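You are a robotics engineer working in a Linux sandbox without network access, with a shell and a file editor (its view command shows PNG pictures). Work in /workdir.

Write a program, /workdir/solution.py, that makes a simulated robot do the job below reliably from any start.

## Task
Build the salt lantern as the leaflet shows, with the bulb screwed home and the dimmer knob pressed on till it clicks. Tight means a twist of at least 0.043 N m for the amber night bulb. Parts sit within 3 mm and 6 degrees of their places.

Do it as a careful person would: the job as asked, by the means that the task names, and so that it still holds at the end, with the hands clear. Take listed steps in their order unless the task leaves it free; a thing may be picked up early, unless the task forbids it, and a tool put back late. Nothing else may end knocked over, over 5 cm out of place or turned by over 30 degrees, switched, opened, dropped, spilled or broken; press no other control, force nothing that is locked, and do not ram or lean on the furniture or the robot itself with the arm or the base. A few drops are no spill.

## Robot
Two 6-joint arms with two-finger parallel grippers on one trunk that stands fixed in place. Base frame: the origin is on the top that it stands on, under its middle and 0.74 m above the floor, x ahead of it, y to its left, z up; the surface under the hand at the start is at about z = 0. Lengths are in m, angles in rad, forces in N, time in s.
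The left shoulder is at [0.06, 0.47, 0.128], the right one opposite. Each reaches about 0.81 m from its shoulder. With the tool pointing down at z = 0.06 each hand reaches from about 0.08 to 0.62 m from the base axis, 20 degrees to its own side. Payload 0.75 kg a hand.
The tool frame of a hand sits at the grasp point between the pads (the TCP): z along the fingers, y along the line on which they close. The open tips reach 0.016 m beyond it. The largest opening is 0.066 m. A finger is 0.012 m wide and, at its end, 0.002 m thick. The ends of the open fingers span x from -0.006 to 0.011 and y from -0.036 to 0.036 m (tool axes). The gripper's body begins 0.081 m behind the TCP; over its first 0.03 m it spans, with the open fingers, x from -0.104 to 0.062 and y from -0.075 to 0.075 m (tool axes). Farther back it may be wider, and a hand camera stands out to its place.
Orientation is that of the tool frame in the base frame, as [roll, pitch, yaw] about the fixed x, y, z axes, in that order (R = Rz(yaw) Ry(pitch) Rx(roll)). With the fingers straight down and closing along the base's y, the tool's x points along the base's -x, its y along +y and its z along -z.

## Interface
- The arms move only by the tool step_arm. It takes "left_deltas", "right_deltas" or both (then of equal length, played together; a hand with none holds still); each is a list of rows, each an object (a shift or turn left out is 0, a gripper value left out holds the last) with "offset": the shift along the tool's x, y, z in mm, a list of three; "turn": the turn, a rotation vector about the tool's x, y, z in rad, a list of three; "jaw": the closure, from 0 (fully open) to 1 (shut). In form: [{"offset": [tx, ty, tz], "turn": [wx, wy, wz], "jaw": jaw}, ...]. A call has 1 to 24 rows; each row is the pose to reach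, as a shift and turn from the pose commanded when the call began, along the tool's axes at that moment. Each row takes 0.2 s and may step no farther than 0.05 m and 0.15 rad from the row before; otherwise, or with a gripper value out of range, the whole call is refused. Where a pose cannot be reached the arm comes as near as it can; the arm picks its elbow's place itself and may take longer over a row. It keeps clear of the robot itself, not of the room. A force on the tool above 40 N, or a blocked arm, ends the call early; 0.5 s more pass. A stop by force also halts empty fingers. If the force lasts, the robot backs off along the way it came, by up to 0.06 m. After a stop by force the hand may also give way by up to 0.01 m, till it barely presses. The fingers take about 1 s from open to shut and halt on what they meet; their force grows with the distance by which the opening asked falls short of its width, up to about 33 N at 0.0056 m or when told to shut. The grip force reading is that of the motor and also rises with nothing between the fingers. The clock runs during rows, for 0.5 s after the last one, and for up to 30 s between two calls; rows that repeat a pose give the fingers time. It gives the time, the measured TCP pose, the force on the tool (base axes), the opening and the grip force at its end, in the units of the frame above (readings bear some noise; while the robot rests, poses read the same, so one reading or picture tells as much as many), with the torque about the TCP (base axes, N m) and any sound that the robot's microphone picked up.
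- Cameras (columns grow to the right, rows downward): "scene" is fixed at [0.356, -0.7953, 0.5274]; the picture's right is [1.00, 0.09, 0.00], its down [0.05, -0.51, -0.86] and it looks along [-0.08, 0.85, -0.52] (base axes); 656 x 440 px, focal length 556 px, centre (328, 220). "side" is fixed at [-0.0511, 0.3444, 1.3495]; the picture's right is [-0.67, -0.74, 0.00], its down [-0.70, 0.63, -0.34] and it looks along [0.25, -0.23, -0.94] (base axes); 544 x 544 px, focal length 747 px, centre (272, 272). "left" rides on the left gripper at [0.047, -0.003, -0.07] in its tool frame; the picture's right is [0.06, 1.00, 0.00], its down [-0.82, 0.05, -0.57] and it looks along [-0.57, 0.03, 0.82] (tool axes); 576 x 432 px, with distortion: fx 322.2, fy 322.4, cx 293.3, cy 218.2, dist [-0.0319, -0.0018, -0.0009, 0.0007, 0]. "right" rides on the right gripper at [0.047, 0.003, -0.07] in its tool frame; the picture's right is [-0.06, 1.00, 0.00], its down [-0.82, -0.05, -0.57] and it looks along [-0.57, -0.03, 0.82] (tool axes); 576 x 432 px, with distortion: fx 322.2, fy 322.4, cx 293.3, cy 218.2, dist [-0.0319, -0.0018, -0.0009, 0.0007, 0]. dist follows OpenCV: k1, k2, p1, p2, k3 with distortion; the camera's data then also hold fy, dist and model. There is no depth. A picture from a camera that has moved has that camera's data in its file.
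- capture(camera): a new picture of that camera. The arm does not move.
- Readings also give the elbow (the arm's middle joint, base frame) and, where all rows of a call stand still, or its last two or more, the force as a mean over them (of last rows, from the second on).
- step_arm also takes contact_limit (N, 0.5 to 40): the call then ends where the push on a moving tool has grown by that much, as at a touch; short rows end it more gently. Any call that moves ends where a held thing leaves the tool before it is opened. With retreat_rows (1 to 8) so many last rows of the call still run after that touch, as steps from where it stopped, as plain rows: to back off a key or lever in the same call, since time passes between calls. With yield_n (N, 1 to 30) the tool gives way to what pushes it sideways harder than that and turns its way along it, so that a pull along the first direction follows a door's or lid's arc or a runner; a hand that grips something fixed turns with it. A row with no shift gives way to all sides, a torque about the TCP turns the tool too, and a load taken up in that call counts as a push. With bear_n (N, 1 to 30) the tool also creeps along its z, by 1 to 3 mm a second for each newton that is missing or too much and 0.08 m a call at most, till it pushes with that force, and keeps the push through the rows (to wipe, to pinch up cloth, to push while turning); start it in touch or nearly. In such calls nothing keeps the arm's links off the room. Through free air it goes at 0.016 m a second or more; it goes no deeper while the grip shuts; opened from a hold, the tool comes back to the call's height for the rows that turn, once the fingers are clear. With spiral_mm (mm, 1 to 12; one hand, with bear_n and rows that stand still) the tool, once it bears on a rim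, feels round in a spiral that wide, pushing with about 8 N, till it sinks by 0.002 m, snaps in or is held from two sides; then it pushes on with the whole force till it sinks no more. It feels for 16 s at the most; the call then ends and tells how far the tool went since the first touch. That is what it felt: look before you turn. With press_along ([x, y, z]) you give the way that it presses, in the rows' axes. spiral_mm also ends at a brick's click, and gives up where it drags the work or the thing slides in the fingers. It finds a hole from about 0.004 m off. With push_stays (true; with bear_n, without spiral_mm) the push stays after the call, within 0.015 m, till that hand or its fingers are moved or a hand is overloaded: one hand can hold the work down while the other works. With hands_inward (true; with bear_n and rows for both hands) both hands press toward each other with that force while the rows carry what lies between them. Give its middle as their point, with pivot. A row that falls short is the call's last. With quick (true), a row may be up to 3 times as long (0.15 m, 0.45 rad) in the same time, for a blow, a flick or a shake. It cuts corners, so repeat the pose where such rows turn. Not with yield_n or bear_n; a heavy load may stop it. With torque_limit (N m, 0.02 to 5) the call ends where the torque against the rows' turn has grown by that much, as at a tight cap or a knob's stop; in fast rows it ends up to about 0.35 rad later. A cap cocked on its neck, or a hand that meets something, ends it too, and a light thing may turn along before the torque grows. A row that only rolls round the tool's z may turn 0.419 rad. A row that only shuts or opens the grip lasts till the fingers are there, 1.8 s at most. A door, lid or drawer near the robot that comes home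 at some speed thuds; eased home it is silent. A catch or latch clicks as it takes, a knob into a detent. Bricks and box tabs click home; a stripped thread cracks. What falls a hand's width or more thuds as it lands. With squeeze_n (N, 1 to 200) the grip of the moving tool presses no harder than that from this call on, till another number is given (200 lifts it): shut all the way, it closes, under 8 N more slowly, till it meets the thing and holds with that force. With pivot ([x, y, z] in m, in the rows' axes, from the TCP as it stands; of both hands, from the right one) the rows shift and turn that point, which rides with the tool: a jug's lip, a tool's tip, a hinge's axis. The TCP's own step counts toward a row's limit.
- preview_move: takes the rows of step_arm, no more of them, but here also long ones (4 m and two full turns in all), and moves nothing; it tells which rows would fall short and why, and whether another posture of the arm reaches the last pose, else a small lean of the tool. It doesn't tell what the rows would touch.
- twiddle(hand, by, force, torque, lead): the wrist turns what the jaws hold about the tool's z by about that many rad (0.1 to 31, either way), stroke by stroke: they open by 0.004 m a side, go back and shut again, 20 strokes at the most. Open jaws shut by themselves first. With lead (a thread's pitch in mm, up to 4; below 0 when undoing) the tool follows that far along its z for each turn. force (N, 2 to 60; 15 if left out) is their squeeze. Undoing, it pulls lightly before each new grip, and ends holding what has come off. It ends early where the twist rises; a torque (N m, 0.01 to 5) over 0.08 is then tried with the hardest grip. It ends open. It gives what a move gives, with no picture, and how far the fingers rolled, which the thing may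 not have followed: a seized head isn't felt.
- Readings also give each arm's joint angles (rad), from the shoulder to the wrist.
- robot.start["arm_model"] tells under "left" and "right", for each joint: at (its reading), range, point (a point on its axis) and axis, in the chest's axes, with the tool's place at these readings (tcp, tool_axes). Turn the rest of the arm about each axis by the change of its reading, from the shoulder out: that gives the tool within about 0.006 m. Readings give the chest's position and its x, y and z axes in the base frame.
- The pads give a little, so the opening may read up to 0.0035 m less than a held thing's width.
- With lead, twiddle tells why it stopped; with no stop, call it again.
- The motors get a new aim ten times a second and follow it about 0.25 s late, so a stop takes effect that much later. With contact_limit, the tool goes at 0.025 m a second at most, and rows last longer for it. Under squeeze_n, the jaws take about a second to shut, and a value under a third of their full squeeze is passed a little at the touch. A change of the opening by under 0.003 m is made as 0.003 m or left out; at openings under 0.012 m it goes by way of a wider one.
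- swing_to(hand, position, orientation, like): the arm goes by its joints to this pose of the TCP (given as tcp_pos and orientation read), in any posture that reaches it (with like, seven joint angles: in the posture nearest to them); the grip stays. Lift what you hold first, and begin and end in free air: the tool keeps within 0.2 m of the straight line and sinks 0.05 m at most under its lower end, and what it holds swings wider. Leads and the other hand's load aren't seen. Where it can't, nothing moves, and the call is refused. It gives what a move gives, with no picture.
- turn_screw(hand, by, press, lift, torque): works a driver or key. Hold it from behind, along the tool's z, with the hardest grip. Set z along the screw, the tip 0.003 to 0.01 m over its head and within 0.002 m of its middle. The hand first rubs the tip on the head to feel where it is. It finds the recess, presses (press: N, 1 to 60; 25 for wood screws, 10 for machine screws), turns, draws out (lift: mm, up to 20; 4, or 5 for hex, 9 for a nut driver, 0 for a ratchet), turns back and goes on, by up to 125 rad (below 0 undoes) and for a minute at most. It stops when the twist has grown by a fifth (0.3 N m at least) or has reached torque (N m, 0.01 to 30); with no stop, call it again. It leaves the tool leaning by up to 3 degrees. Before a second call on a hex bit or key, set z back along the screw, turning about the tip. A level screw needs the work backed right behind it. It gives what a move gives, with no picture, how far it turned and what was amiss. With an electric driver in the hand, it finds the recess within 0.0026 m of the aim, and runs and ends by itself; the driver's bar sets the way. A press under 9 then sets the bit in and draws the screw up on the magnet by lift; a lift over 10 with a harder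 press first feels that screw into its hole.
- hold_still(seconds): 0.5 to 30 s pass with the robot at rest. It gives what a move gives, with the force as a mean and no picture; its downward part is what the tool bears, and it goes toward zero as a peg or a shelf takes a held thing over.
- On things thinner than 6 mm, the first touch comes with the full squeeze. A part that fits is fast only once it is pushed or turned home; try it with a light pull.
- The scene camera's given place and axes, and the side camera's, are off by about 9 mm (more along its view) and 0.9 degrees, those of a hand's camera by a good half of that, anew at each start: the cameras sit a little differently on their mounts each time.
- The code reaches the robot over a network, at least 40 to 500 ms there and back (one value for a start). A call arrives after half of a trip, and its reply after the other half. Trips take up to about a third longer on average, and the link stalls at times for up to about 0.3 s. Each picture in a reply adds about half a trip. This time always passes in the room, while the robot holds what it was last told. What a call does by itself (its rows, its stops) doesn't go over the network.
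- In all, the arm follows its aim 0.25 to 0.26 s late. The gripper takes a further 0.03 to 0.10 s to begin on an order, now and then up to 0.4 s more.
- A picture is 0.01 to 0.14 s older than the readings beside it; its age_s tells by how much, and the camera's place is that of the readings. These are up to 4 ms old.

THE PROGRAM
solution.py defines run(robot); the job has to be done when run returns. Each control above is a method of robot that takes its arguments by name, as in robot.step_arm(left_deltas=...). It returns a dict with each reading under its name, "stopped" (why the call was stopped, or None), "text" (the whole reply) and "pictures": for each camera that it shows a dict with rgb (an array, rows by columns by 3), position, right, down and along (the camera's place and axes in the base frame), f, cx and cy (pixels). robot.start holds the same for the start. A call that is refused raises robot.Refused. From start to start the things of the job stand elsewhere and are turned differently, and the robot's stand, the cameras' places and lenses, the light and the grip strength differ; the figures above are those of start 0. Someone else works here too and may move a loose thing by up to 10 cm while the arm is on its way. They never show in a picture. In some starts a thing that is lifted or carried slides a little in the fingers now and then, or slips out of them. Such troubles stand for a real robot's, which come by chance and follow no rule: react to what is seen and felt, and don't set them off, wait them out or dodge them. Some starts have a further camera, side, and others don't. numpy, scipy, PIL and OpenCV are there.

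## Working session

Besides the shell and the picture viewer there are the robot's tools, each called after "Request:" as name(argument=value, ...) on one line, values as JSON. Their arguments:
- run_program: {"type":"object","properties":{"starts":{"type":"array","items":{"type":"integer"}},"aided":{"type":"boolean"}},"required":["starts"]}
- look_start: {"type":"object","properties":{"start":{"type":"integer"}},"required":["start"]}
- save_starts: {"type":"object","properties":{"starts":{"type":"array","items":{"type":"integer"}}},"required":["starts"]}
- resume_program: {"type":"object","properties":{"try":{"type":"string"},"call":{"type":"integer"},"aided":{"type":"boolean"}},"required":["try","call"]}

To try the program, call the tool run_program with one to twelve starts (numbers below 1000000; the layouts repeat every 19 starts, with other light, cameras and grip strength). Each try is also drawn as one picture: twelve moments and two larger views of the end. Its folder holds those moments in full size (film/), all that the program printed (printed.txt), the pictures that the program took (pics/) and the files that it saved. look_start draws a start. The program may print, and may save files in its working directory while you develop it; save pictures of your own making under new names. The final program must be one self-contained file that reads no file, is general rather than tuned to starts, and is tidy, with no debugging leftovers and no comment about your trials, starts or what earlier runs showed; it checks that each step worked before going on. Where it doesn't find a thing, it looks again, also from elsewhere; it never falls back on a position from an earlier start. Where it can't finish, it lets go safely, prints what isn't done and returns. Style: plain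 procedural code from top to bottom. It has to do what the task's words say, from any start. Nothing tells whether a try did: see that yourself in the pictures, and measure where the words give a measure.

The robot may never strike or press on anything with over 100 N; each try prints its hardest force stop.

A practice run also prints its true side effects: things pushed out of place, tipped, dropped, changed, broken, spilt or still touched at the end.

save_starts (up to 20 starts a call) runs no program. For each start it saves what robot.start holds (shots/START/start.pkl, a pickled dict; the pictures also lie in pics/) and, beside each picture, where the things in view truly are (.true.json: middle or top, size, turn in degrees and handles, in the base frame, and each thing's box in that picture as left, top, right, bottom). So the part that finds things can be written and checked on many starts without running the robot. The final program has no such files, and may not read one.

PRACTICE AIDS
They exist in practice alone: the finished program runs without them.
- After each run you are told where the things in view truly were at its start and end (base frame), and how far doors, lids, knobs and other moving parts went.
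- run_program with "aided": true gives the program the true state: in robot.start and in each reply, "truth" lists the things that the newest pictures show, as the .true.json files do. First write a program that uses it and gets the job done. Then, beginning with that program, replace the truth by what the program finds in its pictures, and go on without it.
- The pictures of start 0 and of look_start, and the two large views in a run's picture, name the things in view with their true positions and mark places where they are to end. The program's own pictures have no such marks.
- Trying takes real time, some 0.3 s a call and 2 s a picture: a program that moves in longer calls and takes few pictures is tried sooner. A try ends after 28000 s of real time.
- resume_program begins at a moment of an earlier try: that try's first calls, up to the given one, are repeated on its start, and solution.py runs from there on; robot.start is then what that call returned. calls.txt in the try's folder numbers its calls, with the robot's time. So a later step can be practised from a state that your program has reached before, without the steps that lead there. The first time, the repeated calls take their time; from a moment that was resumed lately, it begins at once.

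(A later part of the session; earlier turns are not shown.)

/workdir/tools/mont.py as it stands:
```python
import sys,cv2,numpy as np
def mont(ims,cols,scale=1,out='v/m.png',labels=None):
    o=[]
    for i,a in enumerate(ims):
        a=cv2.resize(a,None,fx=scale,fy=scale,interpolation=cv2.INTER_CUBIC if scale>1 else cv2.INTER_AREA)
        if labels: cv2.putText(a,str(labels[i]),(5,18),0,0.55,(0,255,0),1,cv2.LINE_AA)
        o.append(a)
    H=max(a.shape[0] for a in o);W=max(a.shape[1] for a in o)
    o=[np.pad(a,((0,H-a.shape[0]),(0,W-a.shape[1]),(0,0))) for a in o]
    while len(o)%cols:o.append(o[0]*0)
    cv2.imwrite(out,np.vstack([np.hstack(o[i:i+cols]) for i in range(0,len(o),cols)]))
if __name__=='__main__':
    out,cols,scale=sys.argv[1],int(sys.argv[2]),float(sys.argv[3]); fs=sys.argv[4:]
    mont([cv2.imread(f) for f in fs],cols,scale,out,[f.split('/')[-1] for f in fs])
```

Request:
run_program(starts=[248,249,250,251,252,253,254,255,256,257,258,259])

```text
start 248: the program ran to its end; ended at 1330 s after 504 calls; force stops 0; side effects: none; picture: runs/050_start248/film.png
truly, at the start (base frame, m): lantern plinth middle [0.304, 0.041, 0.034], turned 12.0 degrees; brass reflector middle [0.218, -0.157, 0.012], turned -29.0 degrees; grooved post middle [0.371, -0.1, 0.069], turned -90.0 degrees; grooved post middle [0.371, -0.17, 0.069], turned -90.0 degrees; grooved post middle [0.441, -0.1, 0.069], turned -90.0 degrees; grooved post middle [0.441, -0.17, 0.069], turned -90.0 degrees; salt tile middle [0.281, 0.225, 0.056], turned -90.0 degrees; salt tile middle [0.331, 0.225, 0.056], turned -90.0 degrees; salt tile middle [0.381, 0.225, 0.056], turned -90.0 degrees; salt tile middle [0.431, 0.225, 0.056], turned -90.0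 degrees; lantern roof middle [0.336, 0.385, 0.026], turned -90.0 degrees; salt dome middle [0.237, -0.296, 0.027], turned -46.0 degrees; amber night bulb middle [0.434, -0.283, 0.019], turned 44.0 degrees; brass dimmer knob middle [0.488, -0.254, 0.014], turned -160.0 degrees; project board middle [0.356, 0.05, 0.011], turned -90.0 degrees; lantern leaflet middle [0.618, 0.028, 0.133], turned -90.0 degrees
truly, at the end (base frame, m): lantern plinth middle [0.303, 0.043, 0.034], turned 12.0 degrees; brass reflector middle [0.3, 0.061, 0.042], turned 28.0 degrees; grooved post middle [0.341, 0.125, 0.085], turned 12.0 degrees; grooved post middle [0.236, 0.103, 0.085], turned 102.0 degrees; grooved post middle [0.258, -0.003, 0.085], turned -168.0 degrees; grooved post middle [0.364, 0.02, 0.085], turned -78.0 degrees; salt tile middle [0.355, 0.073, 0.086], turned -78.0 degrees; salt tile middle [0.288, 0.116, 0.086], turned 12.0 degrees; salt tile middle [0.245, 0.05, 0.086], turned -78.0 degrees; salt tile middle [0.311, 0.007, 0.086], turned 12.0 degrees; lantern roof middle [0.301, 0.061, 0.144], turned -78.0 degrees; salt dome middle [0.301, 0.06, 0.163], turned -154.0 degrees; amber night bulb middle [0.3, 0.061, 0.078], turned -50.0 degrees; brass dimmer knob middle [0.32, -0.033, 0.044], turned 73.0 degrees; pillow mist middle [0.136, -0.77, 0.046], turned -90.0 degrees; tray middle [0.306, -0.8, 0.018], turned -90.0 degrees
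The lantern is built.

start 249: the program ran to its end; ended at 1452 s after 560 calls; force stops 0; side effects: none; picture: runs/050_start249/film.png
truly, at the start (base frame, m): lantern plinth middle [0.34, -0.007, 0.034], turned 100.0 degrees; brass reflector middle [0.216, -0.237, 0.012], turned -37.0 degrees; grooved post middle [0.361, -0.15, 0.069], turned -90.0 degrees; grooved post middle [0.362, -0.22, 0.069], turned -90.0 degrees; grooved post middle [0.431, -0.149, 0.069], turned -90.0 degrees; grooved post middle [0.432, -0.219, 0.069], turned -90.0 degrees; salt tile middle [0.269, 0.175, 0.056], turned -90.0 degrees; salt tile middle [0.319, 0.175, 0.056], turned -90.0 degrees; salt tile middle [0.369, 0.175, 0.056], turned -90.0 degrees; salt tile middle [0.419, 0.176, 0.056], turned -90.0 degrees; lantern roof middle [0.323, 0.335, 0.026], turned -90.0 degrees; salt dome middle [0.258, -0.323, 0.027], turned -63.0 degrees; amber night bulb middle [0.482, -0.254, 0.019], turned -106.0 degrees; brass dimmer knob middle [0.394, -0.277, 0.014], turned 101.0 degrees; project board middle [0.345, 0.0, 0.011], turned -90.0 degrees; lantern leaflet middle [0.623, 0.023, 0.133], turned -90.0 degrees
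truly, at the end (base frame, m): lantern plinth middle [0.34, -0.007, 0.034], turned 99.0 degrees; brass reflector middle [0.322, -0.011, 0.042], turned 62.0 degrees; grooved post middle [0.26, 0.035, 0.085], turned 99.0 degrees; grooved post middle [0.367, 0.053, 0.085], turned 9.0 degrees; grooved post middle [0.278, -0.072, 0.085], turned -171.0 degrees; grooved post middle [0.384, -0.054, 0.085], turned -81.0 degrees; salt tile middle [0.378, -0.001, 0.086], turned -81.0 degrees; salt tile middle [0.331, -0.066, 0.086], turned -171.0 degrees; salt tile middle [0.313, 0.046, 0.086], turned 9.0 degrees; salt tile middle [0.267, -0.018, 0.086], turned -81.0 degrees; lantern roof middle [0.323, -0.01, 0.144], turned 10.0 degrees; salt dome middle [0.323, -0.01, 0.163], turned -158.0 degrees; amber night bulb middle [0.322, -0.01, 0.078], turned 85.0 degrees; brass dimmer knob middle [0.417, 0.006, 0.044], turned -5.0 degrees
Setback: the roof slipped out of the fingers.
The lantern is built.

start 250: the program ran to its end; ended at 1213 s after 537 calls; force stops 0; side effects: none; picture: runs/050_start250/film.png
truly, at the start (base frame, m): lantern plinth middle [0.325, 0.108, 0.034], turned -100.0 degrees; brass reflector middle [0.241, -0.134, 0.012], turned 18.0 degrees; grooved post middle [0.373, -0.054, 0.069], turned -90.0 degrees; grooved post middle [0.373, -0.124, 0.069], turned -90.0 degrees; grooved post middle [0.443, -0.054, 0.069], turned -90.0 degrees; grooved post middle [0.443, -0.124, 0.069], turned -90.0 degrees; salt tile middle [0.283, 0.271, 0.056], turned -90.0 degrees; salt tile middle [0.333, 0.271, 0.056], turned -90.0 degrees; salt tile middle [0.383, 0.271, 0.056], turned -90.0 degrees; salt tile middle [0.433,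 0.271, 0.056], turned -90.0 degrees; lantern roof middle [0.339, 0.431, 0.026], turned -90.0 degrees; salt dome middle [0.239, -0.249, 0.027], turned -99.0 degrees; amber night bulb middle [0.383, -0.314, 0.019], turned 155.0 degrees; brass dimmer knob middle [0.204, -0.02, 0.008], turned -113.0 degrees; project board middle [0.358, 0.096, 0.011], turned -90.0 degrees; lantern leaflet middle [0.611, 0.1, 0.133], turned -90.0 degrees
truly, at the end (base frame, m): lantern plinth middle [0.323, 0.112, 0.034], turned -99.0 degrees; brass reflector middle [0.341, 0.109, 0.042], turned -81.0 degrees; grooved post middle [0.386, 0.046, 0.085], turned -99.0 degrees; grooved post middle [0.296, 0.17, 0.085], turned 81.0 degrees; grooved post middle [0.403, 0.154, 0.085], turned -9.0 degrees; grooved post middle [0.279, 0.064, 0.085], turned 171.0 degrees; salt tile middle [0.35, 0.163, 0.086], turned -9.0 degrees; salt tile middle [0.397, 0.101, 0.086], turned -99.0 degrees; salt tile middle [0.333, 0.052, 0.086], turned 171.0 degrees; salt tile middle [0.285, 0.117, 0.086], turned 80.0 degrees; lantern roof middle [0.341, 0.109, 0.144], turned 171.0 degrees; salt dome middle [0.341, 0.109, 0.163], turned 27.0 degrees; amber night bulb middle [0.341, 0.109, 0.078], turned -7.0 degrees; brass dimmer knob middle [0.246, 0.124, 0.044], turned 145.0 degrees; tray middle [0.306, -0.75, 0.018], turned -90.0 degrees; pillow mist middle [0.136, -0.72, 0.046], turned -90.0 degrees
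The lantern is built.

start 251: the program ran to its end; ended at 1347 s after 571 calls; force stops 0; side effects: none; picture: runs/050_start251/film.png
truly, at the start (base frame, m): lantern plinth middle [0.261, 0.007, 0.034], turned -174.0 degrees; brass reflector middle [0.082, -0.208, 0.006], turned 4.0 degrees; grooved post middle [0.321, -0.15, 0.069], turned -90.0 degrees; grooved post middle [0.321, -0.22, 0.069], turned -90.0 degrees; grooved post middle [0.391, -0.15, 0.069], turned -90.0 degrees; grooved post middle [0.391, -0.22, 0.069], turned -90.0 degrees; salt tile middle [0.231, 0.175, 0.056], turned -90.0 degrees; salt tile middle [0.281, 0.175, 0.056], turned -90.0 degrees; salt tile middle [0.331, 0.175, 0.056], turned -90.0 degrees; salt tile middle [0.381, 0.175, 0.056], turned -90.0 degrees; lantern roof middle [0.286, 0.335, 0.026], turned -90.0 degrees; salt dome middle [0.184, -0.365, 0.027], turned 120.0 degrees; amber night bulb middle [0.119, -0.193, 0.013], turned 11.0 degrees; brass dimmer knob middle [0.413, -0.284, 0.014], turned -40.0 degrees; project board middle [0.306, 0.0, 0.011], turned -90.0 degrees; lantern leaflet middle [0.567, 0.03, 0.133], turned -89.0 degrees
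truly, at the end (base frame, m): lantern plinth middle [0.26, 0.008, 0.034], turned -175.0 degrees; brass reflector middle [0.261, -0.01, 0.042], turned -170.0 degrees; grooved post middle [0.321, -0.059, 0.085], turned -85.0 degrees; grooved post middle [0.203, 0.039, 0.085], turned 95.0 degrees; grooved post middle [0.213, -0.069, 0.085], turned -174.0 degrees; grooved post middle [0.311, 0.049, 0.085], turned 5.0 degrees; salt tile middle [0.268, -0.065, 0.086], turned -175.0 degrees; salt tile middle [0.318, -0.004, 0.086], turned 96.0 degrees; salt tile middle [0.257, 0.046, 0.086], turned 5.0 degrees; salt tile middle [0.206, -0.015, 0.086], turned -85.0 degrees; lantern roof middle [0.263, -0.01, 0.144], turned 96.0 degrees; salt dome middle [0.262, -0.009, 0.163], turned -53.0 degrees; amber night bulb middle [0.262, -0.01, 0.078], turned -139.0 degrees; brass dimmer knob middle [0.253, 0.085, 0.044], turned -50.0 degrees
Setback: there is no way to the knob.
Setback: the knob is out of reach.
Setback: the knob is out of reach.
Setback: the bulb is not screwed home.
The lantern is built.

start 252: the program ran to its end; ended at 1254 s after 565 calls; force stops 0; side effects: none; picture: runs/050_start252/film.png
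truly, at the start (base frame, m): lantern plinth middle [0.315, -0.011, 0.034], turned 96.0 degrees; brass reflector middle [0.134, -0.241, 0.009], turned 23.0 degrees; grooved post middle [0.311, -0.141, 0.069], turned -91.0 degrees; grooved post middle [0.31, -0.211, 0.069], turned -91.0 degrees; grooved post middle [0.381, -0.142, 0.069], turned -91.0 degrees; grooved post middle [0.38, -0.212, 0.069], turned -91.0 degrees; salt tile middle [0.226, 0.185, 0.056], turned -91.0 degrees; salt tile middle [0.276, 0.184, 0.056], turned -91.0 degrees; salt tile middle [0.326, 0.184, 0.056], turned -91.0 degrees; salt tile middle [0.376, 0.183, 0.056], turned -91.0 degrees; lantern roof middle [0.283, 0.344, 0.026], turned -91.0 degrees; salt dome middle [0.193, -0.357, 0.027], turned -139.0 degrees; amber night bulb middle [0.314, -0.299, 0.019], turned -86.0 degrees; brass dimmer knob middle [0.342, -0.363, 0.014], turned -178.0 degrees; project board middle [0.298, 0.009, 0.011], turned -91.0 degrees; lantern leaflet middle [0.566, 0.035, 0.133], turned -90.0 degrees
truly, at the end (base frame, m): lantern plinth middle [0.312, -0.008, 0.034], turned 94.0 degrees; brass reflector middle [0.294, -0.009, 0.042], turned 124.0 degrees; grooved post middle [0.345, 0.049, 0.085], turned 4.0 degrees; grooved post middle [0.243, -0.066, 0.085], turned -177.0 degrees; grooved post middle [0.351, -0.059, 0.085], turned -86.0 degrees; grooved post middle [0.236, 0.042, 0.085], turned 93.0 degrees; salt tile middle [0.351, -0.005, 0.086], turned -86.0 degrees; salt tile middle [0.297, -0.065, 0.086], turned -176.0 degrees; salt tile middle [0.238, -0.012, 0.086], turned -86.0 degrees; salt tile middle [0.29, 0.047, 0.086], turned 4.0 degrees; lantern roof middle [0.294, -0.008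, 0.144], turned 94.0 degrees; salt dome middle [0.294, -0.008, 0.163], turned 1.0 degrees; amber night bulb middle [0.294, -0.009, 0.078], turned 74.0 degrees; brass dimmer knob middle [0.39, -0.003, 0.044], turned -61.0 degrees
Setback: the reflector is not where it was.
Setback: the dome slipped out of the fingers.
The lantern is built.

start 253: the program ran to its end; ended at 1288 s after 558 calls; force stops 0; side effects: none; picture: runs/050_start253/film.png
truly, at the start (base frame, m): lantern plinth middle [0.332, 0.053, 0.034], turned -91.0 degrees; brass reflector middle [0.216, -0.159, 0.012], turned 176.0 degrees; grooved post middle [0.363, -0.097, 0.069], turned -91.0 degrees; grooved post middle [0.362, -0.167, 0.069], turned -91.0 degrees; grooved post middle [0.433, -0.098, 0.069], turned -91.0 degrees; grooved post middle [0.432, -0.168, 0.069], turned -91.0 degrees; salt tile middle [0.278, 0.229, 0.056], turned -91.0 degrees; salt tile middle [0.328, 0.228, 0.056], turned -91.0 degrees; salt tile middle [0.378, 0.228, 0.056], turned -91.0 degrees; salt tile middle [0.428, 0.227, 0.056], turned -91.0 degrees; lantern roof middle [0.335, 0.388, 0.026], turned -91.0 degrees; salt dome middle [0.195, -0.256, 0.025], turned 61.0 degrees; amber night bulb middle [0.417, -0.353, 0.019], turned -143.0 degrees; brass dimmer knob middle [0.372, -0.336, 0.014], turned 54.0 degrees; project board middle [0.35, 0.053, 0.011], turned -91.0 degrees; lantern leaflet middle [0.616, 0.064, 0.133], turned -92.0 degrees
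truly, at the end (base frame, m): lantern plinth middle [0.332, 0.054, 0.034], turned -91.0 degrees; brass reflector middle [0.351, 0.054, 0.042], turned -25.0 degrees; grooved post middle [0.405, 0.107, 0.085], turned -1.0 degrees; grooved post middle [0.297, 0.108, 0.085], turned 90.0 degrees; grooved post middle [0.296, 0.0, 0.085], turned 180.0 degrees; grooved post middle [0.403, -0.001, 0.085], turned -91.0 degrees; salt tile middle [0.35, 0.11, 0.086], turned 0.0 degrees; salt tile middle [0.349, -0.002, 0.086], turned 179.0 degrees; salt tile middle [0.406, 0.054, 0.086], turned 89.0 degrees; salt tile middle [0.294, 0.054, 0.086], turned 90.0 degrees; lantern roof middle [0.351, 0.053, 0.144], turned 89.0 degrees; salt dome middle [0.351, 0.053, 0.163], turned -34.0 degrees; amber night bulb middle [0.35, 0.054, 0.078], turned 37.0 degrees; brass dimmer knob middle [0.254, 0.055, 0.044], turned -52.0 degrees; pillow mist middle [0.136, -0.77, 0.046], turned -90.0 degrees; tray middle [0.306, -0.8, 0.018], turned -90.0 degrees
The lantern is built.

start 254: the program ran to its end; ended at 1129 s after 517 calls; force stops 0; side effects: none; picture: runs/050_start254/film.png
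truly, at the start (base frame, m): lantern plinth middle [0.255, 0.133, 0.034], turned 90.0 degrees; brass reflector middle [0.172, -0.143, 0.012], turned 84.0 degrees; grooved post middle [0.321, -0.05, 0.069], turned -90.0 degrees; grooved post middle [0.321, -0.12, 0.069], turned -90.0 degrees; grooved post middle [0.391, -0.05, 0.069], turned -90.0 degrees; grooved post middle [0.391, -0.12, 0.069], turned -90.0 degrees; salt tile middle [0.231, 0.275, 0.056], turned -90.0 degrees; salt tile middle [0.281, 0.275, 0.056], turned -90.0 degrees; salt tile middle [0.331, 0.275, 0.056], turned -90.0 degrees; salt tile middle [0.381, 0.275, 0.056], turned -90.0 degrees; lantern roof middle [0.286, 0.435, 0.026], turned -90.0 degrees; salt dome middle [0.21, -0.28, 0.027], turned -162.0 degrees; amber night bulb middle [0.359, -0.288, 0.019], turned -175.0 degrees; brass dimmer knob middle [0.179, -0.058, 0.014], turned -143.0 degrees; project board middle [0.306, 0.1, 0.011], turned -90.0 degrees; lantern leaflet middle [0.563, 0.184, 0.133], turned -89.0 degrees
truly, at the end (base frame, m): lantern plinth middle [0.254, 0.133, 0.034], turned 90.0 degrees; brass reflector middle [0.237, 0.133, 0.042], turned 175.0 degrees; grooved post middle [0.29, 0.187, 0.085], turned 0.0 degrees; grooved post middle [0.182, 0.079, 0.085], turned 180.0 degrees; grooved post middle [0.182, 0.187, 0.085], turned 90.0 degrees; grooved post middle [0.29, 0.079, 0.085], turned -90.0 degrees; salt tile middle [0.291, 0.134, 0.086], turned -90.0 degrees; salt tile middle [0.18, 0.133, 0.086], turned 90.0 degrees; salt tile middle [0.236, 0.189, 0.086], turned 0.0 degrees; salt tile middle [0.236, 0.077, 0.086], turned 180.0 degrees; lantern roof middle [0.236, 0.134, 0.144], turned 0.0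 degrees; salt dome middle [0.236, 0.132, 0.163], turned 50.0 degrees; amber night bulb middle [0.236, 0.133, 0.078], turned -158.0 degrees; brass dimmer knob middle [0.332, 0.133, 0.044], turned -6.0 degrees; lantern leaflet middle [0.563, 0.184, 0.133], turned -89.0 degrees; tray middle [0.256, -0.75, 0.018], turned -90.0 degrees
The lantern is built.

start 255: the program ran to its end; ended at 1531 s after 581 calls; force stops 0; side effects: none; picture: runs/050_start255/film.png
truly, at the start (base frame, m): lantern plinth middle [0.331, -0.048, 0.034], turned -112.0 degrees; brass reflector middle [0.107, -0.251, 0.006], turned 134.0 degrees; grooved post middle [0.371, -0.2, 0.069], turned -90.0 degrees; grooved post middle [0.371, -0.27, 0.069], turned -90.0 degrees; grooved post middle [0.441, -0.2, 0.069], turned -90.0 degrees; grooved post middle [0.441, -0.27, 0.069], turned -90.0 degrees; salt tile middle [0.281, 0.125, 0.056], turned -90.0 degrees; salt tile middle [0.331, 0.125, 0.056], turned -90.0 degrees; salt tile middle [0.381, 0.125, 0.056], turned -90.0 degrees; salt tile middle [0.431, 0.125, 0.056], turned -90.0 degrees; lantern roof middle [0.336, 0.285, 0.026], turned -90.0 degrees; salt dome middle [0.222, -0.399, 0.027], turned -175.0 degrees; amber night bulb middle [0.314, -0.3, 0.019], turned -28.0 degrees; brass dimmer knob middle [0.355, -0.377, 0.014], turned -175.0 degrees; project board middle [0.356, -0.049, 0.011], turned -90.0 degrees; lantern leaflet middle [0.621, -0.091, 0.133], turned -90.0 degrees
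truly, at the end (base frame, m): lantern plinth middle [0.331, -0.051, 0.034], turned -113.0 degrees; brass reflector middle [0.348, -0.058, 0.042], turned 20.0 degrees; grooved post middle [0.375, -0.13, 0.085], turned -114.0 degrees; grooved post middle [0.419, -0.03, 0.085], turned -23.0 degrees; grooved post middle [0.277, -0.087, 0.085], turned 156.0 degrees; grooved post middle [0.319, 0.012, 0.085], turned 67.0 degrees; salt tile middle [0.398, -0.081, 0.086], turned -113.0 degrees; salt tile middle [0.325, -0.109, 0.086], turned 157.0 degrees; salt tile middle [0.369, -0.007, 0.086], turned -23.0 degrees; salt tile middle [0.296, -0.037, 0.086], turned -113.0 degrees; lantern roof middle [0.347, -0.059, 0.144], turned 157.0 degrees; salt dome middle [0.347, -0.058, 0.163], turned 73.0 degrees; amber night bulb middle [0.347, -0.058, 0.078], turned -8.0 degrees; brass dimmer knob middle [0.259, -0.02, 0.044], turned 69.0 degrees
The lantern is built.

start 256: the program ran to its end; ended at 1354 s after 590 calls; force stops 0; side effects: none; picture: runs/050_start256/film.png
truly, at the start (base frame, m): lantern plinth middle [0.264, 0.01, 0.034], turned 178.0 degrees; brass reflector middle [0.165, -0.271, 0.011], turned -177.0 degrees; grooved post middle [0.322, -0.14, 0.069], turned -90.0 degrees; grooved post middle [0.323, -0.21, 0.069], turned -90.0 degrees; grooved post middle [0.392, -0.139, 0.069], turned -90.0 degrees; grooved post middle [0.393, -0.209, 0.069], turned -90.0 degrees; salt tile middle [0.231, 0.185, 0.056], turned -90.0 degrees; salt tile middle [0.281, 0.185, 0.056], turned -90.0 degrees; salt tile middle [0.331, 0.186, 0.056], turned -90.0 degrees; salt tile middle [0.381, 0.186, 0.056], turned -90.0 degrees;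 lantern roof middle [0.285, 0.345, 0.026], turned -90.0 degrees; salt dome middle [0.201, -0.365, 0.027], turned 8.0 degrees; amber night bulb middle [0.177, -0.175, 0.019], turned -162.0 degrees; brass dimmer knob middle [0.261, -0.297, 0.014], turned 6.0 degrees; project board middle [0.307, 0.01, 0.011], turned -90.0 degrees; lantern leaflet middle [0.562, -0.021, 0.133], turned -90.0 degrees
truly, at the end (base frame, m): lantern plinth middle [0.264, 0.011, 0.034], turned 178.0 degrees; brass reflector middle [0.263, -0.007, 0.042], turned 2.0 degrees; grooved post middle [0.207, -0.059, 0.085], turned 178.0 degrees; grooved post middle [0.319, 0.045, 0.085], turned -2.0 degrees; grooved post middle [0.315, -0.063, 0.085], turned -93.0 degrees; grooved post middle [0.211, 0.049, 0.085], turned 88.0 degrees; salt tile middle [0.231, 0.185, 0.056], turned -90.0 degrees; salt tile middle [0.281, 0.185, 0.056], turned -90.0 degrees; salt tile middle [0.089, 0.205, 0.045], turned -180.0 degrees; salt tile middle [0.26, -0.063, 0.086], turned -2.0 degrees; lantern roof middle [0.285, 0.345, 0.026], turned -90.0 degrees; salt dome middle [0.201, -0.365, 0.027], turned 8.0 degrees; amber night bulb middle [0.263, -0.007, 0.078], turned -55.0 degrees; brass dimmer knob middle [0.267, 0.089, 0.044], turned 172.0 degrees
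Setback: the tile is not seen in the hand.
Setback: the tile is not seen in the hand.
Setback: the tile is not seen in the hand.
Setback: what lies there does not look like the tile.
Setback: what lies there does not look like the tile.
Setback: what lies there does not look like the tile.
Setback: what lies there does not look like the tile.
Setback: the tile is not seen in the hand.
Setback: the tile is turned otherwise than it seemed.
Not done: tile, tile, tile, roof, dome.

start 257: the program ran to its end; ended at 1304 s after 566 calls; force stops 0; side effects: none; picture: runs/050_start257/film.png
truly, at the start (base frame, m): lantern plinth middle [0.289, 0.003, 0.034], turned -90.0 degrees; brass reflector middle [0.195, -0.248, 0.012], turned 176.0 degrees; grooved post middle [0.323, -0.147, 0.069], turned -90.0 degrees; grooved post middle [0.323, -0.217, 0.069], turned -90.0 degrees; grooved post middle [0.393, -0.146, 0.069], turned -90.0 degrees; grooved post middle [0.393, -0.216, 0.069], turned -90.0 degrees; salt tile middle [0.23, 0.178, 0.056], turned -90.0 degrees; salt tile middle [0.28, 0.178, 0.056], turned -90.0 degrees; salt tile middle [0.33, 0.178, 0.056], turned -90.0 degrees; salt tile middle [0.38, 0.179, 0.056], turned -90.0 degrees; lantern roof middle [0.284, 0.338, 0.026], turned -90.0 degrees; salt dome middle [0.207, -0.366, 0.027], turned 171.0 degrees; amber night bulb middle [0.103, -0.128, 0.013], turned 47.0 degrees; brass dimmer knob middle [0.389, -0.265, 0.014], turned -15.0 degrees; project board middle [0.307, 0.003, 0.011], turned -90.0 degrees; lantern leaflet middle [0.567, -0.007, 0.133], turned -90.0 degrees
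truly, at the end (base frame, m): lantern plinth middle [0.288, 0.004, 0.034], turned -89.0 degrees; brass reflector middle [0.306, 0.003, 0.042], turned 87.0 degrees; grooved post middle [0.253, -0.051, 0.085], turned -179.0 degrees; grooved post middle [0.36, 0.058, 0.085], turned 2.0 degrees; grooved post middle [0.252, 0.057, 0.085], turned 91.0 degrees; grooved post middle [0.361, -0.049, 0.085], turned -90.0 degrees; salt tile middle [0.362, 0.005, 0.086], turned -90.0 degrees; salt tile middle [0.306, -0.052, 0.086], turned 1.0 degrees; salt tile middle [0.25, 0.003, 0.086], turned -90.0 degrees; salt tile middle [0.305, 0.06, 0.086], turned 0.0 degrees; lantern roof middle [0.307, 0.004, 0.144], turned 91.0 degrees; salt dome middle [0.307, 0.005, 0.163], turned -55.0 degrees; amber night bulb middle [0.306, 0.004, 0.078], turned 58.0 degrees; brass dimmer knob middle [0.21, 0.003, 0.044], turned -104.0 degrees
Setback: the post slipped out of the fingers.
The lantern is built.

start 258: the program ran to its end; ended at 1179 s after 525 calls; force stops 0; side effects: none; picture: runs/050_start258/film.png
truly, at the start (base frame, m): lantern plinth middle [0.288, 0.0, 0.034], turned -90.0 degrees; brass reflector middle [0.042, -0.22, 0.006], turned -109.0 degrees; grooved post middle [0.321, -0.15, 0.069], turned -90.0 degrees; grooved post middle [0.321, -0.22, 0.069], turned -90.0 degrees; grooved post middle [0.391, -0.15, 0.069], turned -90.0 degrees; grooved post middle [0.391, -0.22, 0.069], turned -90.0 degrees; salt tile middle [0.231, 0.175, 0.056], turned -90.0 degrees; salt tile middle [0.281, 0.175, 0.056], turned -90.0 degrees; salt tile middle [0.331, 0.175, 0.056], turned -90.0 degrees; salt tile middle [0.381, 0.175, 0.056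], turned -90.0 degrees; lantern roof middle [0.286, 0.335, 0.026], turned -90.0 degrees; salt dome middle [0.159, -0.355, 0.026], turned 132.0 degrees; amber night bulb middle [0.139, 0.091, 0.013], turned -155.0 degrees; brass dimmer knob middle [0.41, -0.381, 0.014], turned -52.0 degrees; project board middle [0.306, 0.0, 0.011], turned -90.0 degrees; lantern leaflet middle [0.564, -0.024, 0.133], turned -91.0 degrees
truly, at the end (base frame, m): lantern plinth middle [0.288, -0.001, 0.034], turned -90.0 degrees; brass reflector middle [0.306, 0.0, 0.042], turned 163.0 degrees; grooved post middle [0.252, 0.053, 0.085], turned 90.0 degrees; grooved post middle [0.36, 0.053, 0.085], turned 0.0 degrees; grooved post middle [0.36, -0.055, 0.085], turned -90.0 degrees; grooved post middle [0.251, -0.055, 0.085], turned 180.0 degrees; salt tile middle [0.306, -0.057, 0.086], turned -180.0 degrees; salt tile middle [0.362, -0.001, 0.086], turned -90.0 degrees; salt tile middle [0.249, 0.0, 0.086], turned 90.0 degrees; salt tile middle [0.306, 0.056, 0.086], turned 0.0 degrees; lantern roof middle [0.305, 0.0, 0.144], turned 0.0 degrees; salt dome middle [0.306, 0.0, 0.163], turned 26.0 degrees; amber night bulb middle [0.306, -0.001, 0.078], turned -145.0 degrees; brass dimmer knob middle [0.21, -0.001, 0.044], turned -142.0 degrees
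The lantern is built.

start 259: the program ran to its end; ended at 1439 s after 574 calls; force stops 0; side effects: none; picture: runs/050_start259/film.png
truly, at the start (base frame, m): lantern plinth middle [0.328, 0.048, 0.034], turned -90.0 degrees; brass reflector middle [0.184, -0.252, 0.009], turned 30.0 degrees; grooved post middle [0.36, -0.102, 0.069], turned -90.0 degrees; grooved post middle [0.36, -0.172, 0.069], turned -90.0 degrees; grooved post middle [0.43, -0.103, 0.069], turned -90.0 degrees; grooved post middle [0.43, -0.173, 0.069], turned -90.0 degrees; salt tile middle [0.271, 0.223, 0.056], turned -90.0 degrees; salt tile middle [0.321, 0.223, 0.056], turned -90.0 degrees; salt tile middle [0.371, 0.223, 0.056], turned -90.0 degrees; salt tile middle [0.421, 0.222, 0.056], turned -90.0 degrees; lantern roof middle [0.327, 0.383, 0.026], turned -90.0 degrees; salt dome middle [0.275, -0.272, 0.027], turned -90.0 degrees; amber night bulb middle [0.566, -0.211, 0.013], turned -156.0 degrees; brass dimmer knob middle [0.471, -0.186, 0.014], turned -80.0 degrees; project board middle [0.346, 0.048, 0.011], turned -90.0 degrees; lantern leaflet middle [0.606, 0.045, 0.133], turned -88.0 degrees
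truly, at the end (base frame, m): lantern plinth middle [0.328, 0.049, 0.034], turned -90.0 degrees; brass reflector middle [0.346, 0.049, 0.042], turned -75.0 degrees; grooved post middle [0.399, 0.104, 0.085], turned 0.0 degrees; grooved post middle [0.291, 0.103, 0.085], turned 90.0 degrees; grooved post middle [0.292, -0.005, 0.085], turned -179.0 degrees; grooved post middle [0.4, -0.004, 0.085], turned -90.0 degrees; salt tile middle [0.346, -0.006, 0.086], turned -180.0 degrees; salt tile middle [0.402, 0.049, 0.086], turned 90.0 degrees; salt tile middle [0.345, 0.106, 0.086], turned 0.0 degrees; salt tile middle [0.289, 0.05, 0.086], turned 90.0 degrees; lantern roof middle [0.346, 0.05, 0.144], turned -180.0 degrees; salt dome middle [0.346, 0.05, 0.163], turned 75.0 degrees; amber night bulb middle [0.346, 0.049, 0.078], turned 96.0 degrees; brass dimmer knob middle [0.25, 0.048, 0.044], turned 111.0 degrees; pillow mist middle [0.136, -0.77, 0.046], turned -90.0 degrees; tray middle [0.306, -0.8, 0.018], turned -90.0 degrees
Setback: the fingers did not get hold of the knob.
Setback: the knob slipped out of the fingers.
Setback: the dome slipped out of the fingers.
The lantern is built.
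```

```bash
cd /workdir; cat tools/pics.py; cut -c1-150 runs/050_start256/calls.txt | awk '{print}' | sed -n 345,470p
```

```text
"""pics.py RUN call... : the pictures of a clean run, by the numbers in calls.txt"""
import sys,glob,cv2
sys.path.insert(0,'/workdir/tools')
from mont import mont
def files(run):
    fs=sorted(glob.glob(f'/workdir/runs/{run}/pics/*.png'),key=lambda f:int(f.split('/')[-1].split('_')[0]))
    fs=[f for f in fs if int(f.split('/')[-1].split('_')[0])>0]
    caps=[int(l.split()[0]) for l in open(f'/workdir/runs/{run}/calls.txt') if 'capture' in l]
    return dict(zip(caps[::-1],fs[::-1]))
if __name__=='__main__':
    F=files(sys.argv[1]);ns=[min(k for k in F if k>=int(n)) for n in sys.argv[2:]]
    mont([cv2.imread(F[n]) for n in ns],3,0.85,'/workdir/v/a.png',[f"{n} {F[n].split('_')[-1][:-4]}" for n in ns])
345 765.7 s step_arm
346 770.1 s step_arm
347 770.2 s capture
348 770.4 s capture
349 777.5 s step_arm
350 778.9 s step_arm
351 779.9 s step_arm
352 783.6 s step_arm
353 783.7 s capture
354 786.1 s step_arm
355 786.2 s capture
356 791.2 s step_arm
357 792.6 s step_arm
358 793.8 s step_arm
359 796.2 s step_arm
360 796.3 s capture
361 799.9 s step_arm
362 805.8 s step_arm
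363 808.8 s step_arm
364 810.2 s step_arm
365 813.0 s step_arm
366 813.1 s capture
367 813.2 s capture
368 819.0 s step_arm
369 821.2 s step_arm
370 821.2 s capture
371 821.4 s capture
372 824.9 s step_arm
373 825.0 s capture
374 825.1 s capture
375 827.2 s step_arm
376 831.6 s step_arm
377 831.7 s capture
378 831.8 s capture
379 839.0 s step_arm
380 840.6 s step_arm
381 846.2 s step_arm
382 848.2 s step_arm
383 848.3 s capture
384 850.4 s step_arm
385 850.5 s capture
386 854.8 s step_arm
387 856.2 s step_arm
388 857.4 s step_arm
389 859.8 s step_arm
390 859.8 s capture
391 866.0 s step_arm
392 870.0 s step_arm
393 875.5 s step_arm
394 876.8 s step_arm
395 879.2 s step_arm
396 879.3 s capture
397 879.4 s capture
398 882.9 s step_arm
399 885.7 s step_arm
400 885.8 s capture
401 885.9 s capture
402 889.7 s step_arm
403 889.8 s capture
404 889.9 s capture
405 895.7 s step_arm
406 898.5 s step_arm
407 900.1 s step_arm
408 900.2 s capture
409 900.4 s capture
410 901.9 s step_arm
411 905.5 s step_arm
412 905.6 s capture
413 905.7 s capture
414 911.4 s step_arm
415 912.3 s step_arm
416 917.6 s step_arm
417 917.7 s capture
418 920.1 s step_arm
419 920.2 s capture
420 924.9 s step_arm
421 926.1 s step_arm
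422 927.3 s step_arm
423 929.7 s step_arm
424 929.8 s capture
425 936.2 s step_arm
426 941.6 s step_arm
427 945.8 s step_arm
428 951.2 s step_arm
429 953.0 s step_arm
430 954.0 s step_arm
431 956.6 s step_arm
432 956.7 s capture
433 956.9 s capture
434 963.7 s step_arm
435 964.9 s step_arm
436 968.2 s step_arm
437 968.3 s capture
438 974.1 s step_arm
439 975.5 s step_arm
440 980.9 s step_arm
441 982.1 s step_arm
442 986.5 s step_arm
443 987.5 s step_arm
444 989.8 s step_arm
445 989.9 s capture
446 990.1 s capture
447 996.6 s step_arm
448 997.6 s step_arm
449 1000.8 s step_arm
450 1000.9 s capture
451 1001.0 s capture
452 1004.2 s step_arm
453 1007.5 s step_arm
454 1010.5 s step_arm
455 1013.3 s step_arm
456 1013.4 s capture
457 1013.6 s capture
458 1015.7 s swing_to
459 1022.8 s step_arm
460 1025.0 s step_arm
461 1028.9 s step_arm
462 1029.0 s capture
463 1034.0 s step_arm
464 1034.0 s capture
465 1040.0 s step_arm
466 1041.6 s step_arm
467 1041.7 s capture
468 1047.4 s step_arm
469 1049.2 s step_arm
470 1054.6 s step_arm
```

View /workdir/runs/050_start256/film.png

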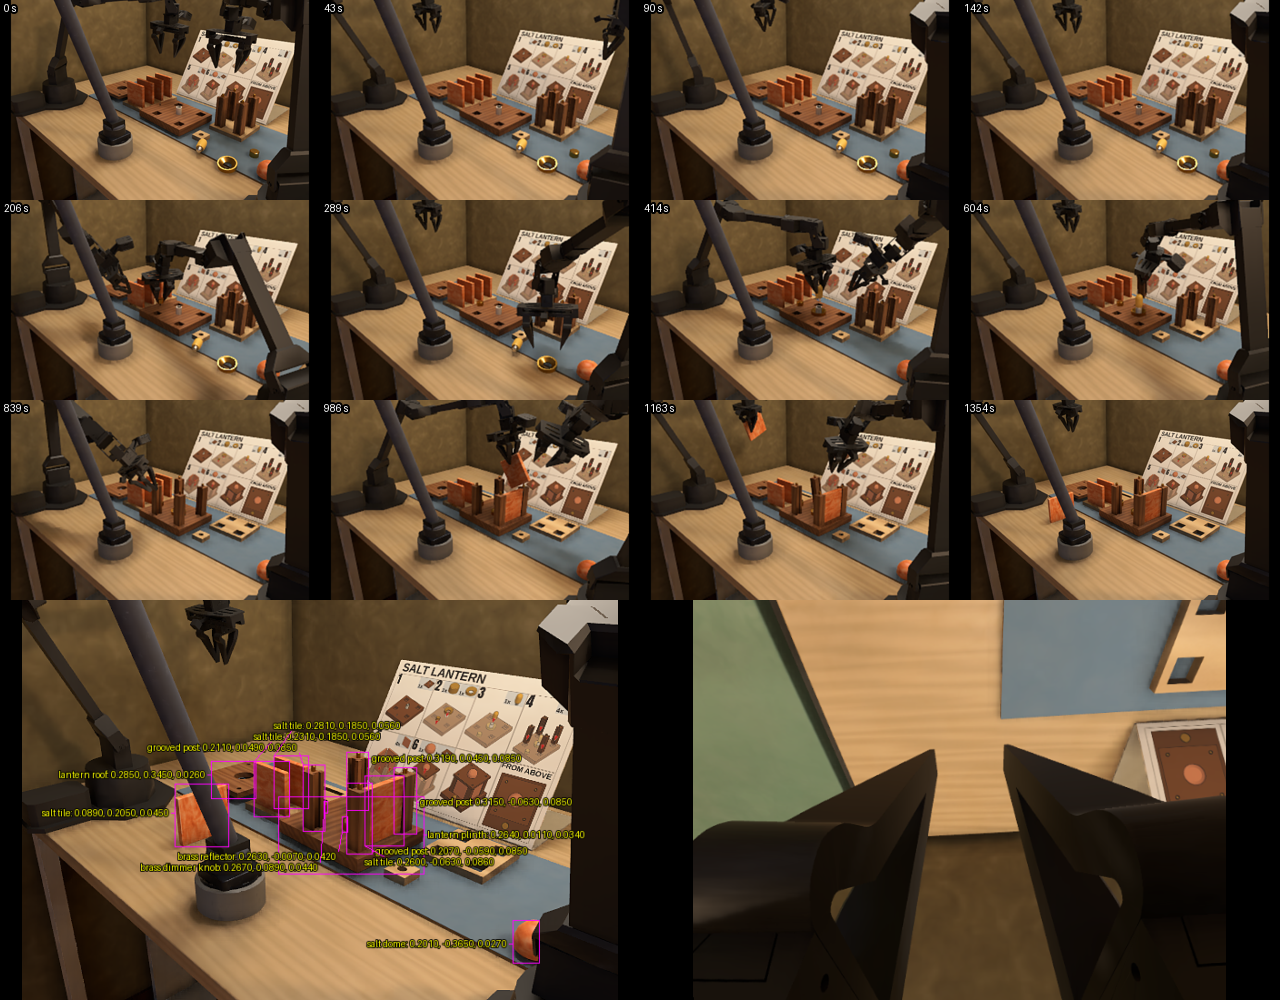

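```bash
cd /workdir; python3 tools/pics.py 050_start256 419 424 432 433 437 445 446 450 456
```

```text
(no output)
```

View /workdir/v/a.png

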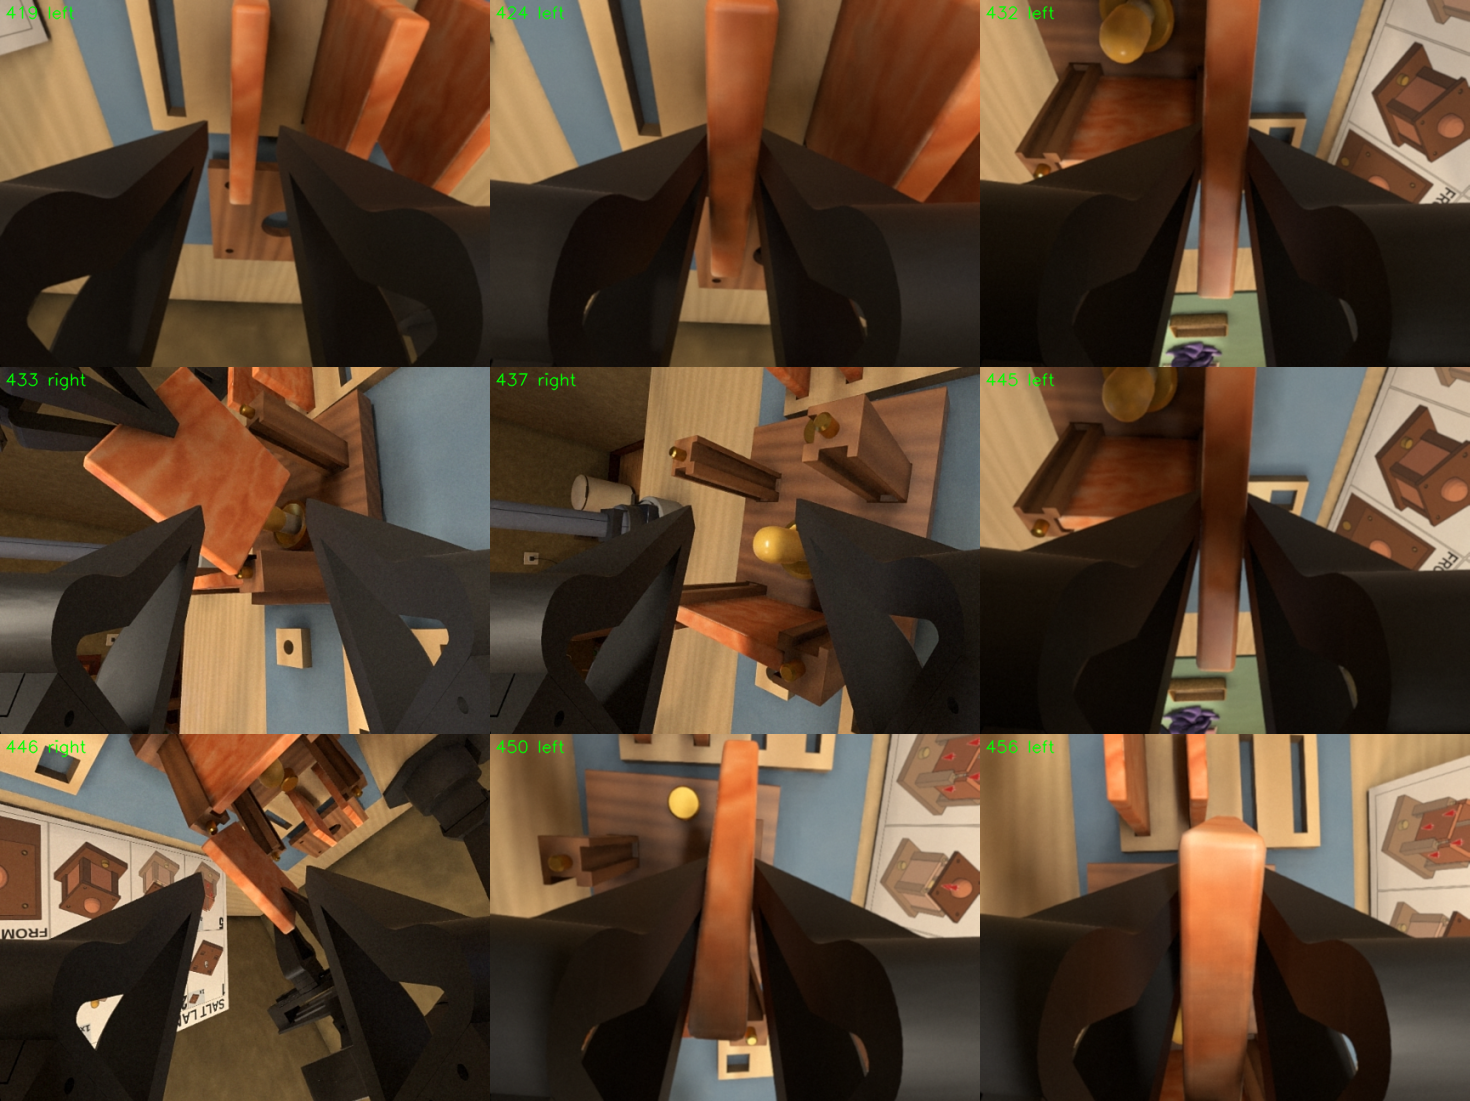

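```bash
cd /workdir; cat dev/harness.py | head -120; cat tools/build.py; python3 tools/build.py lay full
```

```text
import pickle,time,traceback,copy,os,sys
np.set_printoptions(precision=1,suppress=True,linewidth=200)
DEV={'n':0,'calls':[],'looks':[],'marks':{},'log':[],'t0':time.time()}
SIX=np.array([1e3,1e3,1e3,1/DEG,1/DEG,1/DEG])
def log(*a):
    DEV['log'].append(f"[{DEV['n']}] "+' '.join(f'{x:.2f}' if isinstance(x,(float,np.floating)) else str(x) for x in a))
def slim(job):
    j={k:v for k,v in job.items() if k not in('robot','reply')}
    for h in HANDS: j[h]={**j[h],'view':{k:v for k,v in j[h]['view'].items() if k in('focal','centre','dist')}}
    j['scene']={n:{**f,'form':'kit' if f['form'] is SHAPES.get(kind_of(n),0) else f['form']} for n,f in j['scene'].items()}
    return pickle.dumps(j)
def unslim(b,robot=None):
    job=pickle.loads(b);job['robot']=robot
    for n,f in job['scene'].items():
        if isinstance(f['form'],str): f['form']=SHAPES[kind_of(n)]
    for h in HANDS:
        job[h]['view']['blind']=np.zeros((432,576),np.uint8);mask_fingers(job[h]['view'],job[h]['mount'],job[h]['gap'])
    return job
class Proxy:
    def __init__(s,r): s.r=r;s.start=r.start;s.Refused=r.Refused
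    def __getattr__(s,name):
        def call(**kw):
            try: out=getattr(s.r,name)(**kw)
            except s.Refused as e: log('REFUSED',name,e);raise
            DEV['n']+=1
            keep={k:v for k,v in out.items() if k!='pictures'};keep['pictures']={c:{k:v for k,v in p.items() if k!='rgb'} for c,p in out.get('pictures',{}).items()}
            for c,p in out.get('pictures',{}).items(): keep['pictures'][c]['png']=cv2.imencode('.png',np.asarray(p['rgb']),[cv2.IMWRITE_PNG_COMPRESSION,1])[1]
            DEV['calls'].append((DEV['n'],name,kw,keep))
            if out.get('truth'): DEV['truth']=out['truth']
            if name!='capture':
                extra=[l for l in out['text'].split('\n') if not l.startswith(('time:','left_','right_','chest ','left joints allow','right joints allow','stops so far','head pan')) and l.strip()]
                if extra or out['stopped']: log('SAYS',name,out['stopped'],' | '.join(extra)[:400])
            return out
        return call
def mark(job,label):
    DEV['marks'][label]=(DEV['n'],slim(job));log('MARK',label,'cpu',time.process_time(),'wall',time.time()-DEV['t0'])
def resume(robot,run,label):
    n,b=pickle.load(open(f'/workdir/runs/{run}/marks.pkl','rb'))[label];job=unslim(b,robot);DEV['n']=n
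    job['reply']=robot.start;job.setdefault('put off',[])
    return job
_look=look
def look(job,*hands):
    before=slim(job);views=_look(job,*hands);DEV['looks'].append((DEV['n'],hands,before,slim(job)))
    job['located']=all(job[h]['located'] for h in hands);log('look',hands,[job[h]['located'] for h in hands],' '.join(f"{n.replace(' ','')}:{f['support']:.2f}/{f['count']}" for n,f in job['scene'].items() if f.get('count',0)>=12 and(f['support']<0.8 or n in('board','plinth') or f['parent'] in HANDS)))
    return views
_correct=correct_fix
def correct_fix(job,hand,seen,spread):
    d=six_of(inv(over_board(job['fix'],hand,job[hand]['q']))@seen)*SIX;ok=_correct(job,hand,seen,spread)
    if not ok or DEV.get('verbose'): log('fix',hand,ok,d.round(2).tolist())
    return ok
_run=globals().get('run')
def run(robot):
    try: (globals().get('experiment') or _run)(Proxy(robot))
    except SystemExit: pass
    except Exception: log(traceback.format_exc());print(traceback.format_exc()[-700:])
    finally:
        log('END cpu',time.process_time())
        open('log.txt','w').write('\n'.join(DEV['log'])+'\n');pickle.dump(DEV['marks'],open('marks.pkl','wb'))
        pickle.dump({k:DEV[k] for k in('calls','looks')},open('log.pkl','wb'))
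def say_truth(word):
    log('   truth',[(t['centre'],t['yaw'],t['tilt']) for t in DEV.get('truth',[]) if word in t['name']])
import sys,glob
parts=[open(f).read().rstrip('\n') for f in sorted(glob.glob('/workdir/src/[a-z]_*.py'))]
if len(sys.argv)>1: parts+=[open(f'/workdir/dev/{n}.py').read() for n in ['harness','common']+sys.argv[1:]]
open('/workdir/solution.py','w').write('\n\n\n'.join(parts)+'\n')
compile(open('/workdir/solution.py').read(),'solution.py','exec')
```

Request:
run_program(starts=[256,251], aided=true)

```text
start 256: the program ran to its end; ended at 1358 s after 613 calls; force stops 0; side effects: none; picture: runs/051_start256/film.png
truly, at the start (base frame, m): lantern plinth middle [0.264, 0.01, 0.034], turned 178.0 degrees; brass reflector middle [0.165, -0.271, 0.011], turned -177.0 degrees; grooved post middle [0.322, -0.14, 0.069], turned -90.0 degrees; grooved post middle [0.323, -0.21, 0.069], turned -90.0 degrees; grooved post middle [0.392, -0.139, 0.069], turned -90.0 degrees; grooved post middle [0.393, -0.209, 0.069], turned -90.0 degrees; salt tile middle [0.231, 0.185, 0.056], turned -90.0 degrees; salt tile middle [0.281, 0.185, 0.056], turned -90.0 degrees; salt tile middle [0.331, 0.186, 0.056], turned -90.0 degrees; salt tile middle [0.381, 0.186, 0.056], turned -90.0 degrees; lantern roof middle [0.285, 0.345, 0.026], turned -90.0 degrees; salt dome middle [0.201, -0.365, 0.027], turned 8.0 degrees; amber night bulb middle [0.177, -0.175, 0.019], turned -162.0 degrees; brass dimmer knob middle [0.261, -0.297, 0.014], turned 6.0 degrees; project board middle [0.307, 0.01, 0.011], turned -90.0 degrees; lantern leaflet middle [0.562, -0.021, 0.133], turned -90.0 degrees
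truly, at the end (base frame, m): lantern plinth middle [0.265, 0.01, 0.034], turned 178.0 degrees; brass reflector middle [0.264, -0.007, 0.042], turned 3.0 degrees; grooved post middle [0.316, -0.064, 0.085], turned -92.0 degrees; grooved post middle [0.212, 0.048, 0.085], turned 89.0 degrees; grooved post middle [0.32, 0.044, 0.085], turned -2.0 degrees; grooved post middle [0.208, -0.06, 0.085], turned 178.0 degrees; salt tile middle [0.265, 0.048, 0.086], turned -2.0 degrees; salt tile middle [0.208, -0.006, 0.086], turned 88.0 degrees; salt tile middle [0.32, -0.009, 0.086], turned -92.0 degrees; salt tile middle [0.262, -0.064, 0.086], turned -3.0 degrees; lantern roof middle [0.264, -0.008, 0.144], turned 88.0 degrees; salt dome middle [0.265, -0.008, 0.163], turned -174.0 degrees; amber night bulb middle [0.264, -0.008, 0.078], turned -54.0 degrees; brass dimmer knob middle [0.268, 0.088, 0.044], turned 178.0 degrees
Setback: the bulb is not screwed home.
Setback: the roof slipped out of the fingers.
The lantern is built.

start 251: the program ran to its end; ended at 1234 s after 530 calls; force stops 0; side effects: none; picture: runs/051_start251/film.png
truly, at the start (base frame, m): lantern plinth middle [0.261, 0.007, 0.034], turned -174.0 degrees; brass reflector middle [0.082, -0.208, 0.006], turned 4.0 degrees; grooved post middle [0.321, -0.15, 0.069], turned -90.0 degrees; grooved post middle [0.321, -0.22, 0.069], turned -90.0 degrees; grooved post middle [0.391, -0.15, 0.069], turned -90.0 degrees; grooved post middle [0.391, -0.22, 0.069], turned -90.0 degrees; salt tile middle [0.231, 0.175, 0.056], turned -90.0 degrees; salt tile middle [0.281, 0.175, 0.056], turned -90.0 degrees; salt tile middle [0.331, 0.175, 0.056], turned -90.0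 degrees; salt tile middle [0.381, 0.175, 0.056], turned -90.0 degrees; lantern roof middle [0.286, 0.335, 0.026], turned -90.0 degrees; salt dome middle [0.184, -0.365, 0.027], turned 120.0 degrees; amber night bulb middle [0.119, -0.193, 0.013], turned 11.0 degrees; brass dimmer knob middle [0.413, -0.284, 0.014], turned -40.0 degrees; project board middle [0.306, 0.0, 0.011], turned -90.0 degrees; lantern leaflet middle [0.567, 0.03, 0.133], turned -89.0 degrees
truly, at the end (base frame, m): lantern plinth middle [0.26, 0.006, 0.034], turned -175.0 degrees; brass reflector middle [0.262, -0.012, 0.042], turned -170.0 degrees; grooved post middle [0.32, -0.06, 0.085], turned -84.0 degrees; grooved post middle [0.213, -0.07, 0.085], turned -173.0 degrees; grooved post middle [0.203, 0.038, 0.085], turned 95.0 degrees; grooved post middle [0.311, 0.047, 0.085], turned 5.0 degrees; salt tile middle [0.267, -0.067, 0.086], turned -175.0 degrees; salt tile middle [0.205, -0.016, 0.086], turned -85.0 degrees; salt tile middle [0.317, -0.006, 0.086], turned 95.0 degrees; salt tile middle [0.256, 0.045, 0.086], turned 5.0 degrees; lantern roof middle [0.263, -0.011, 0.144], turned 95.0 degrees; salt dome middle [0.262, -0.01, 0.163], turned -24.0 degrees; amber night bulb middle [0.262, -0.012, 0.078], turned -139.0 degrees; brass dimmer knob middle [0.253, 0.084, 0.044], turned -55.0 degrees
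The lantern is built.
```

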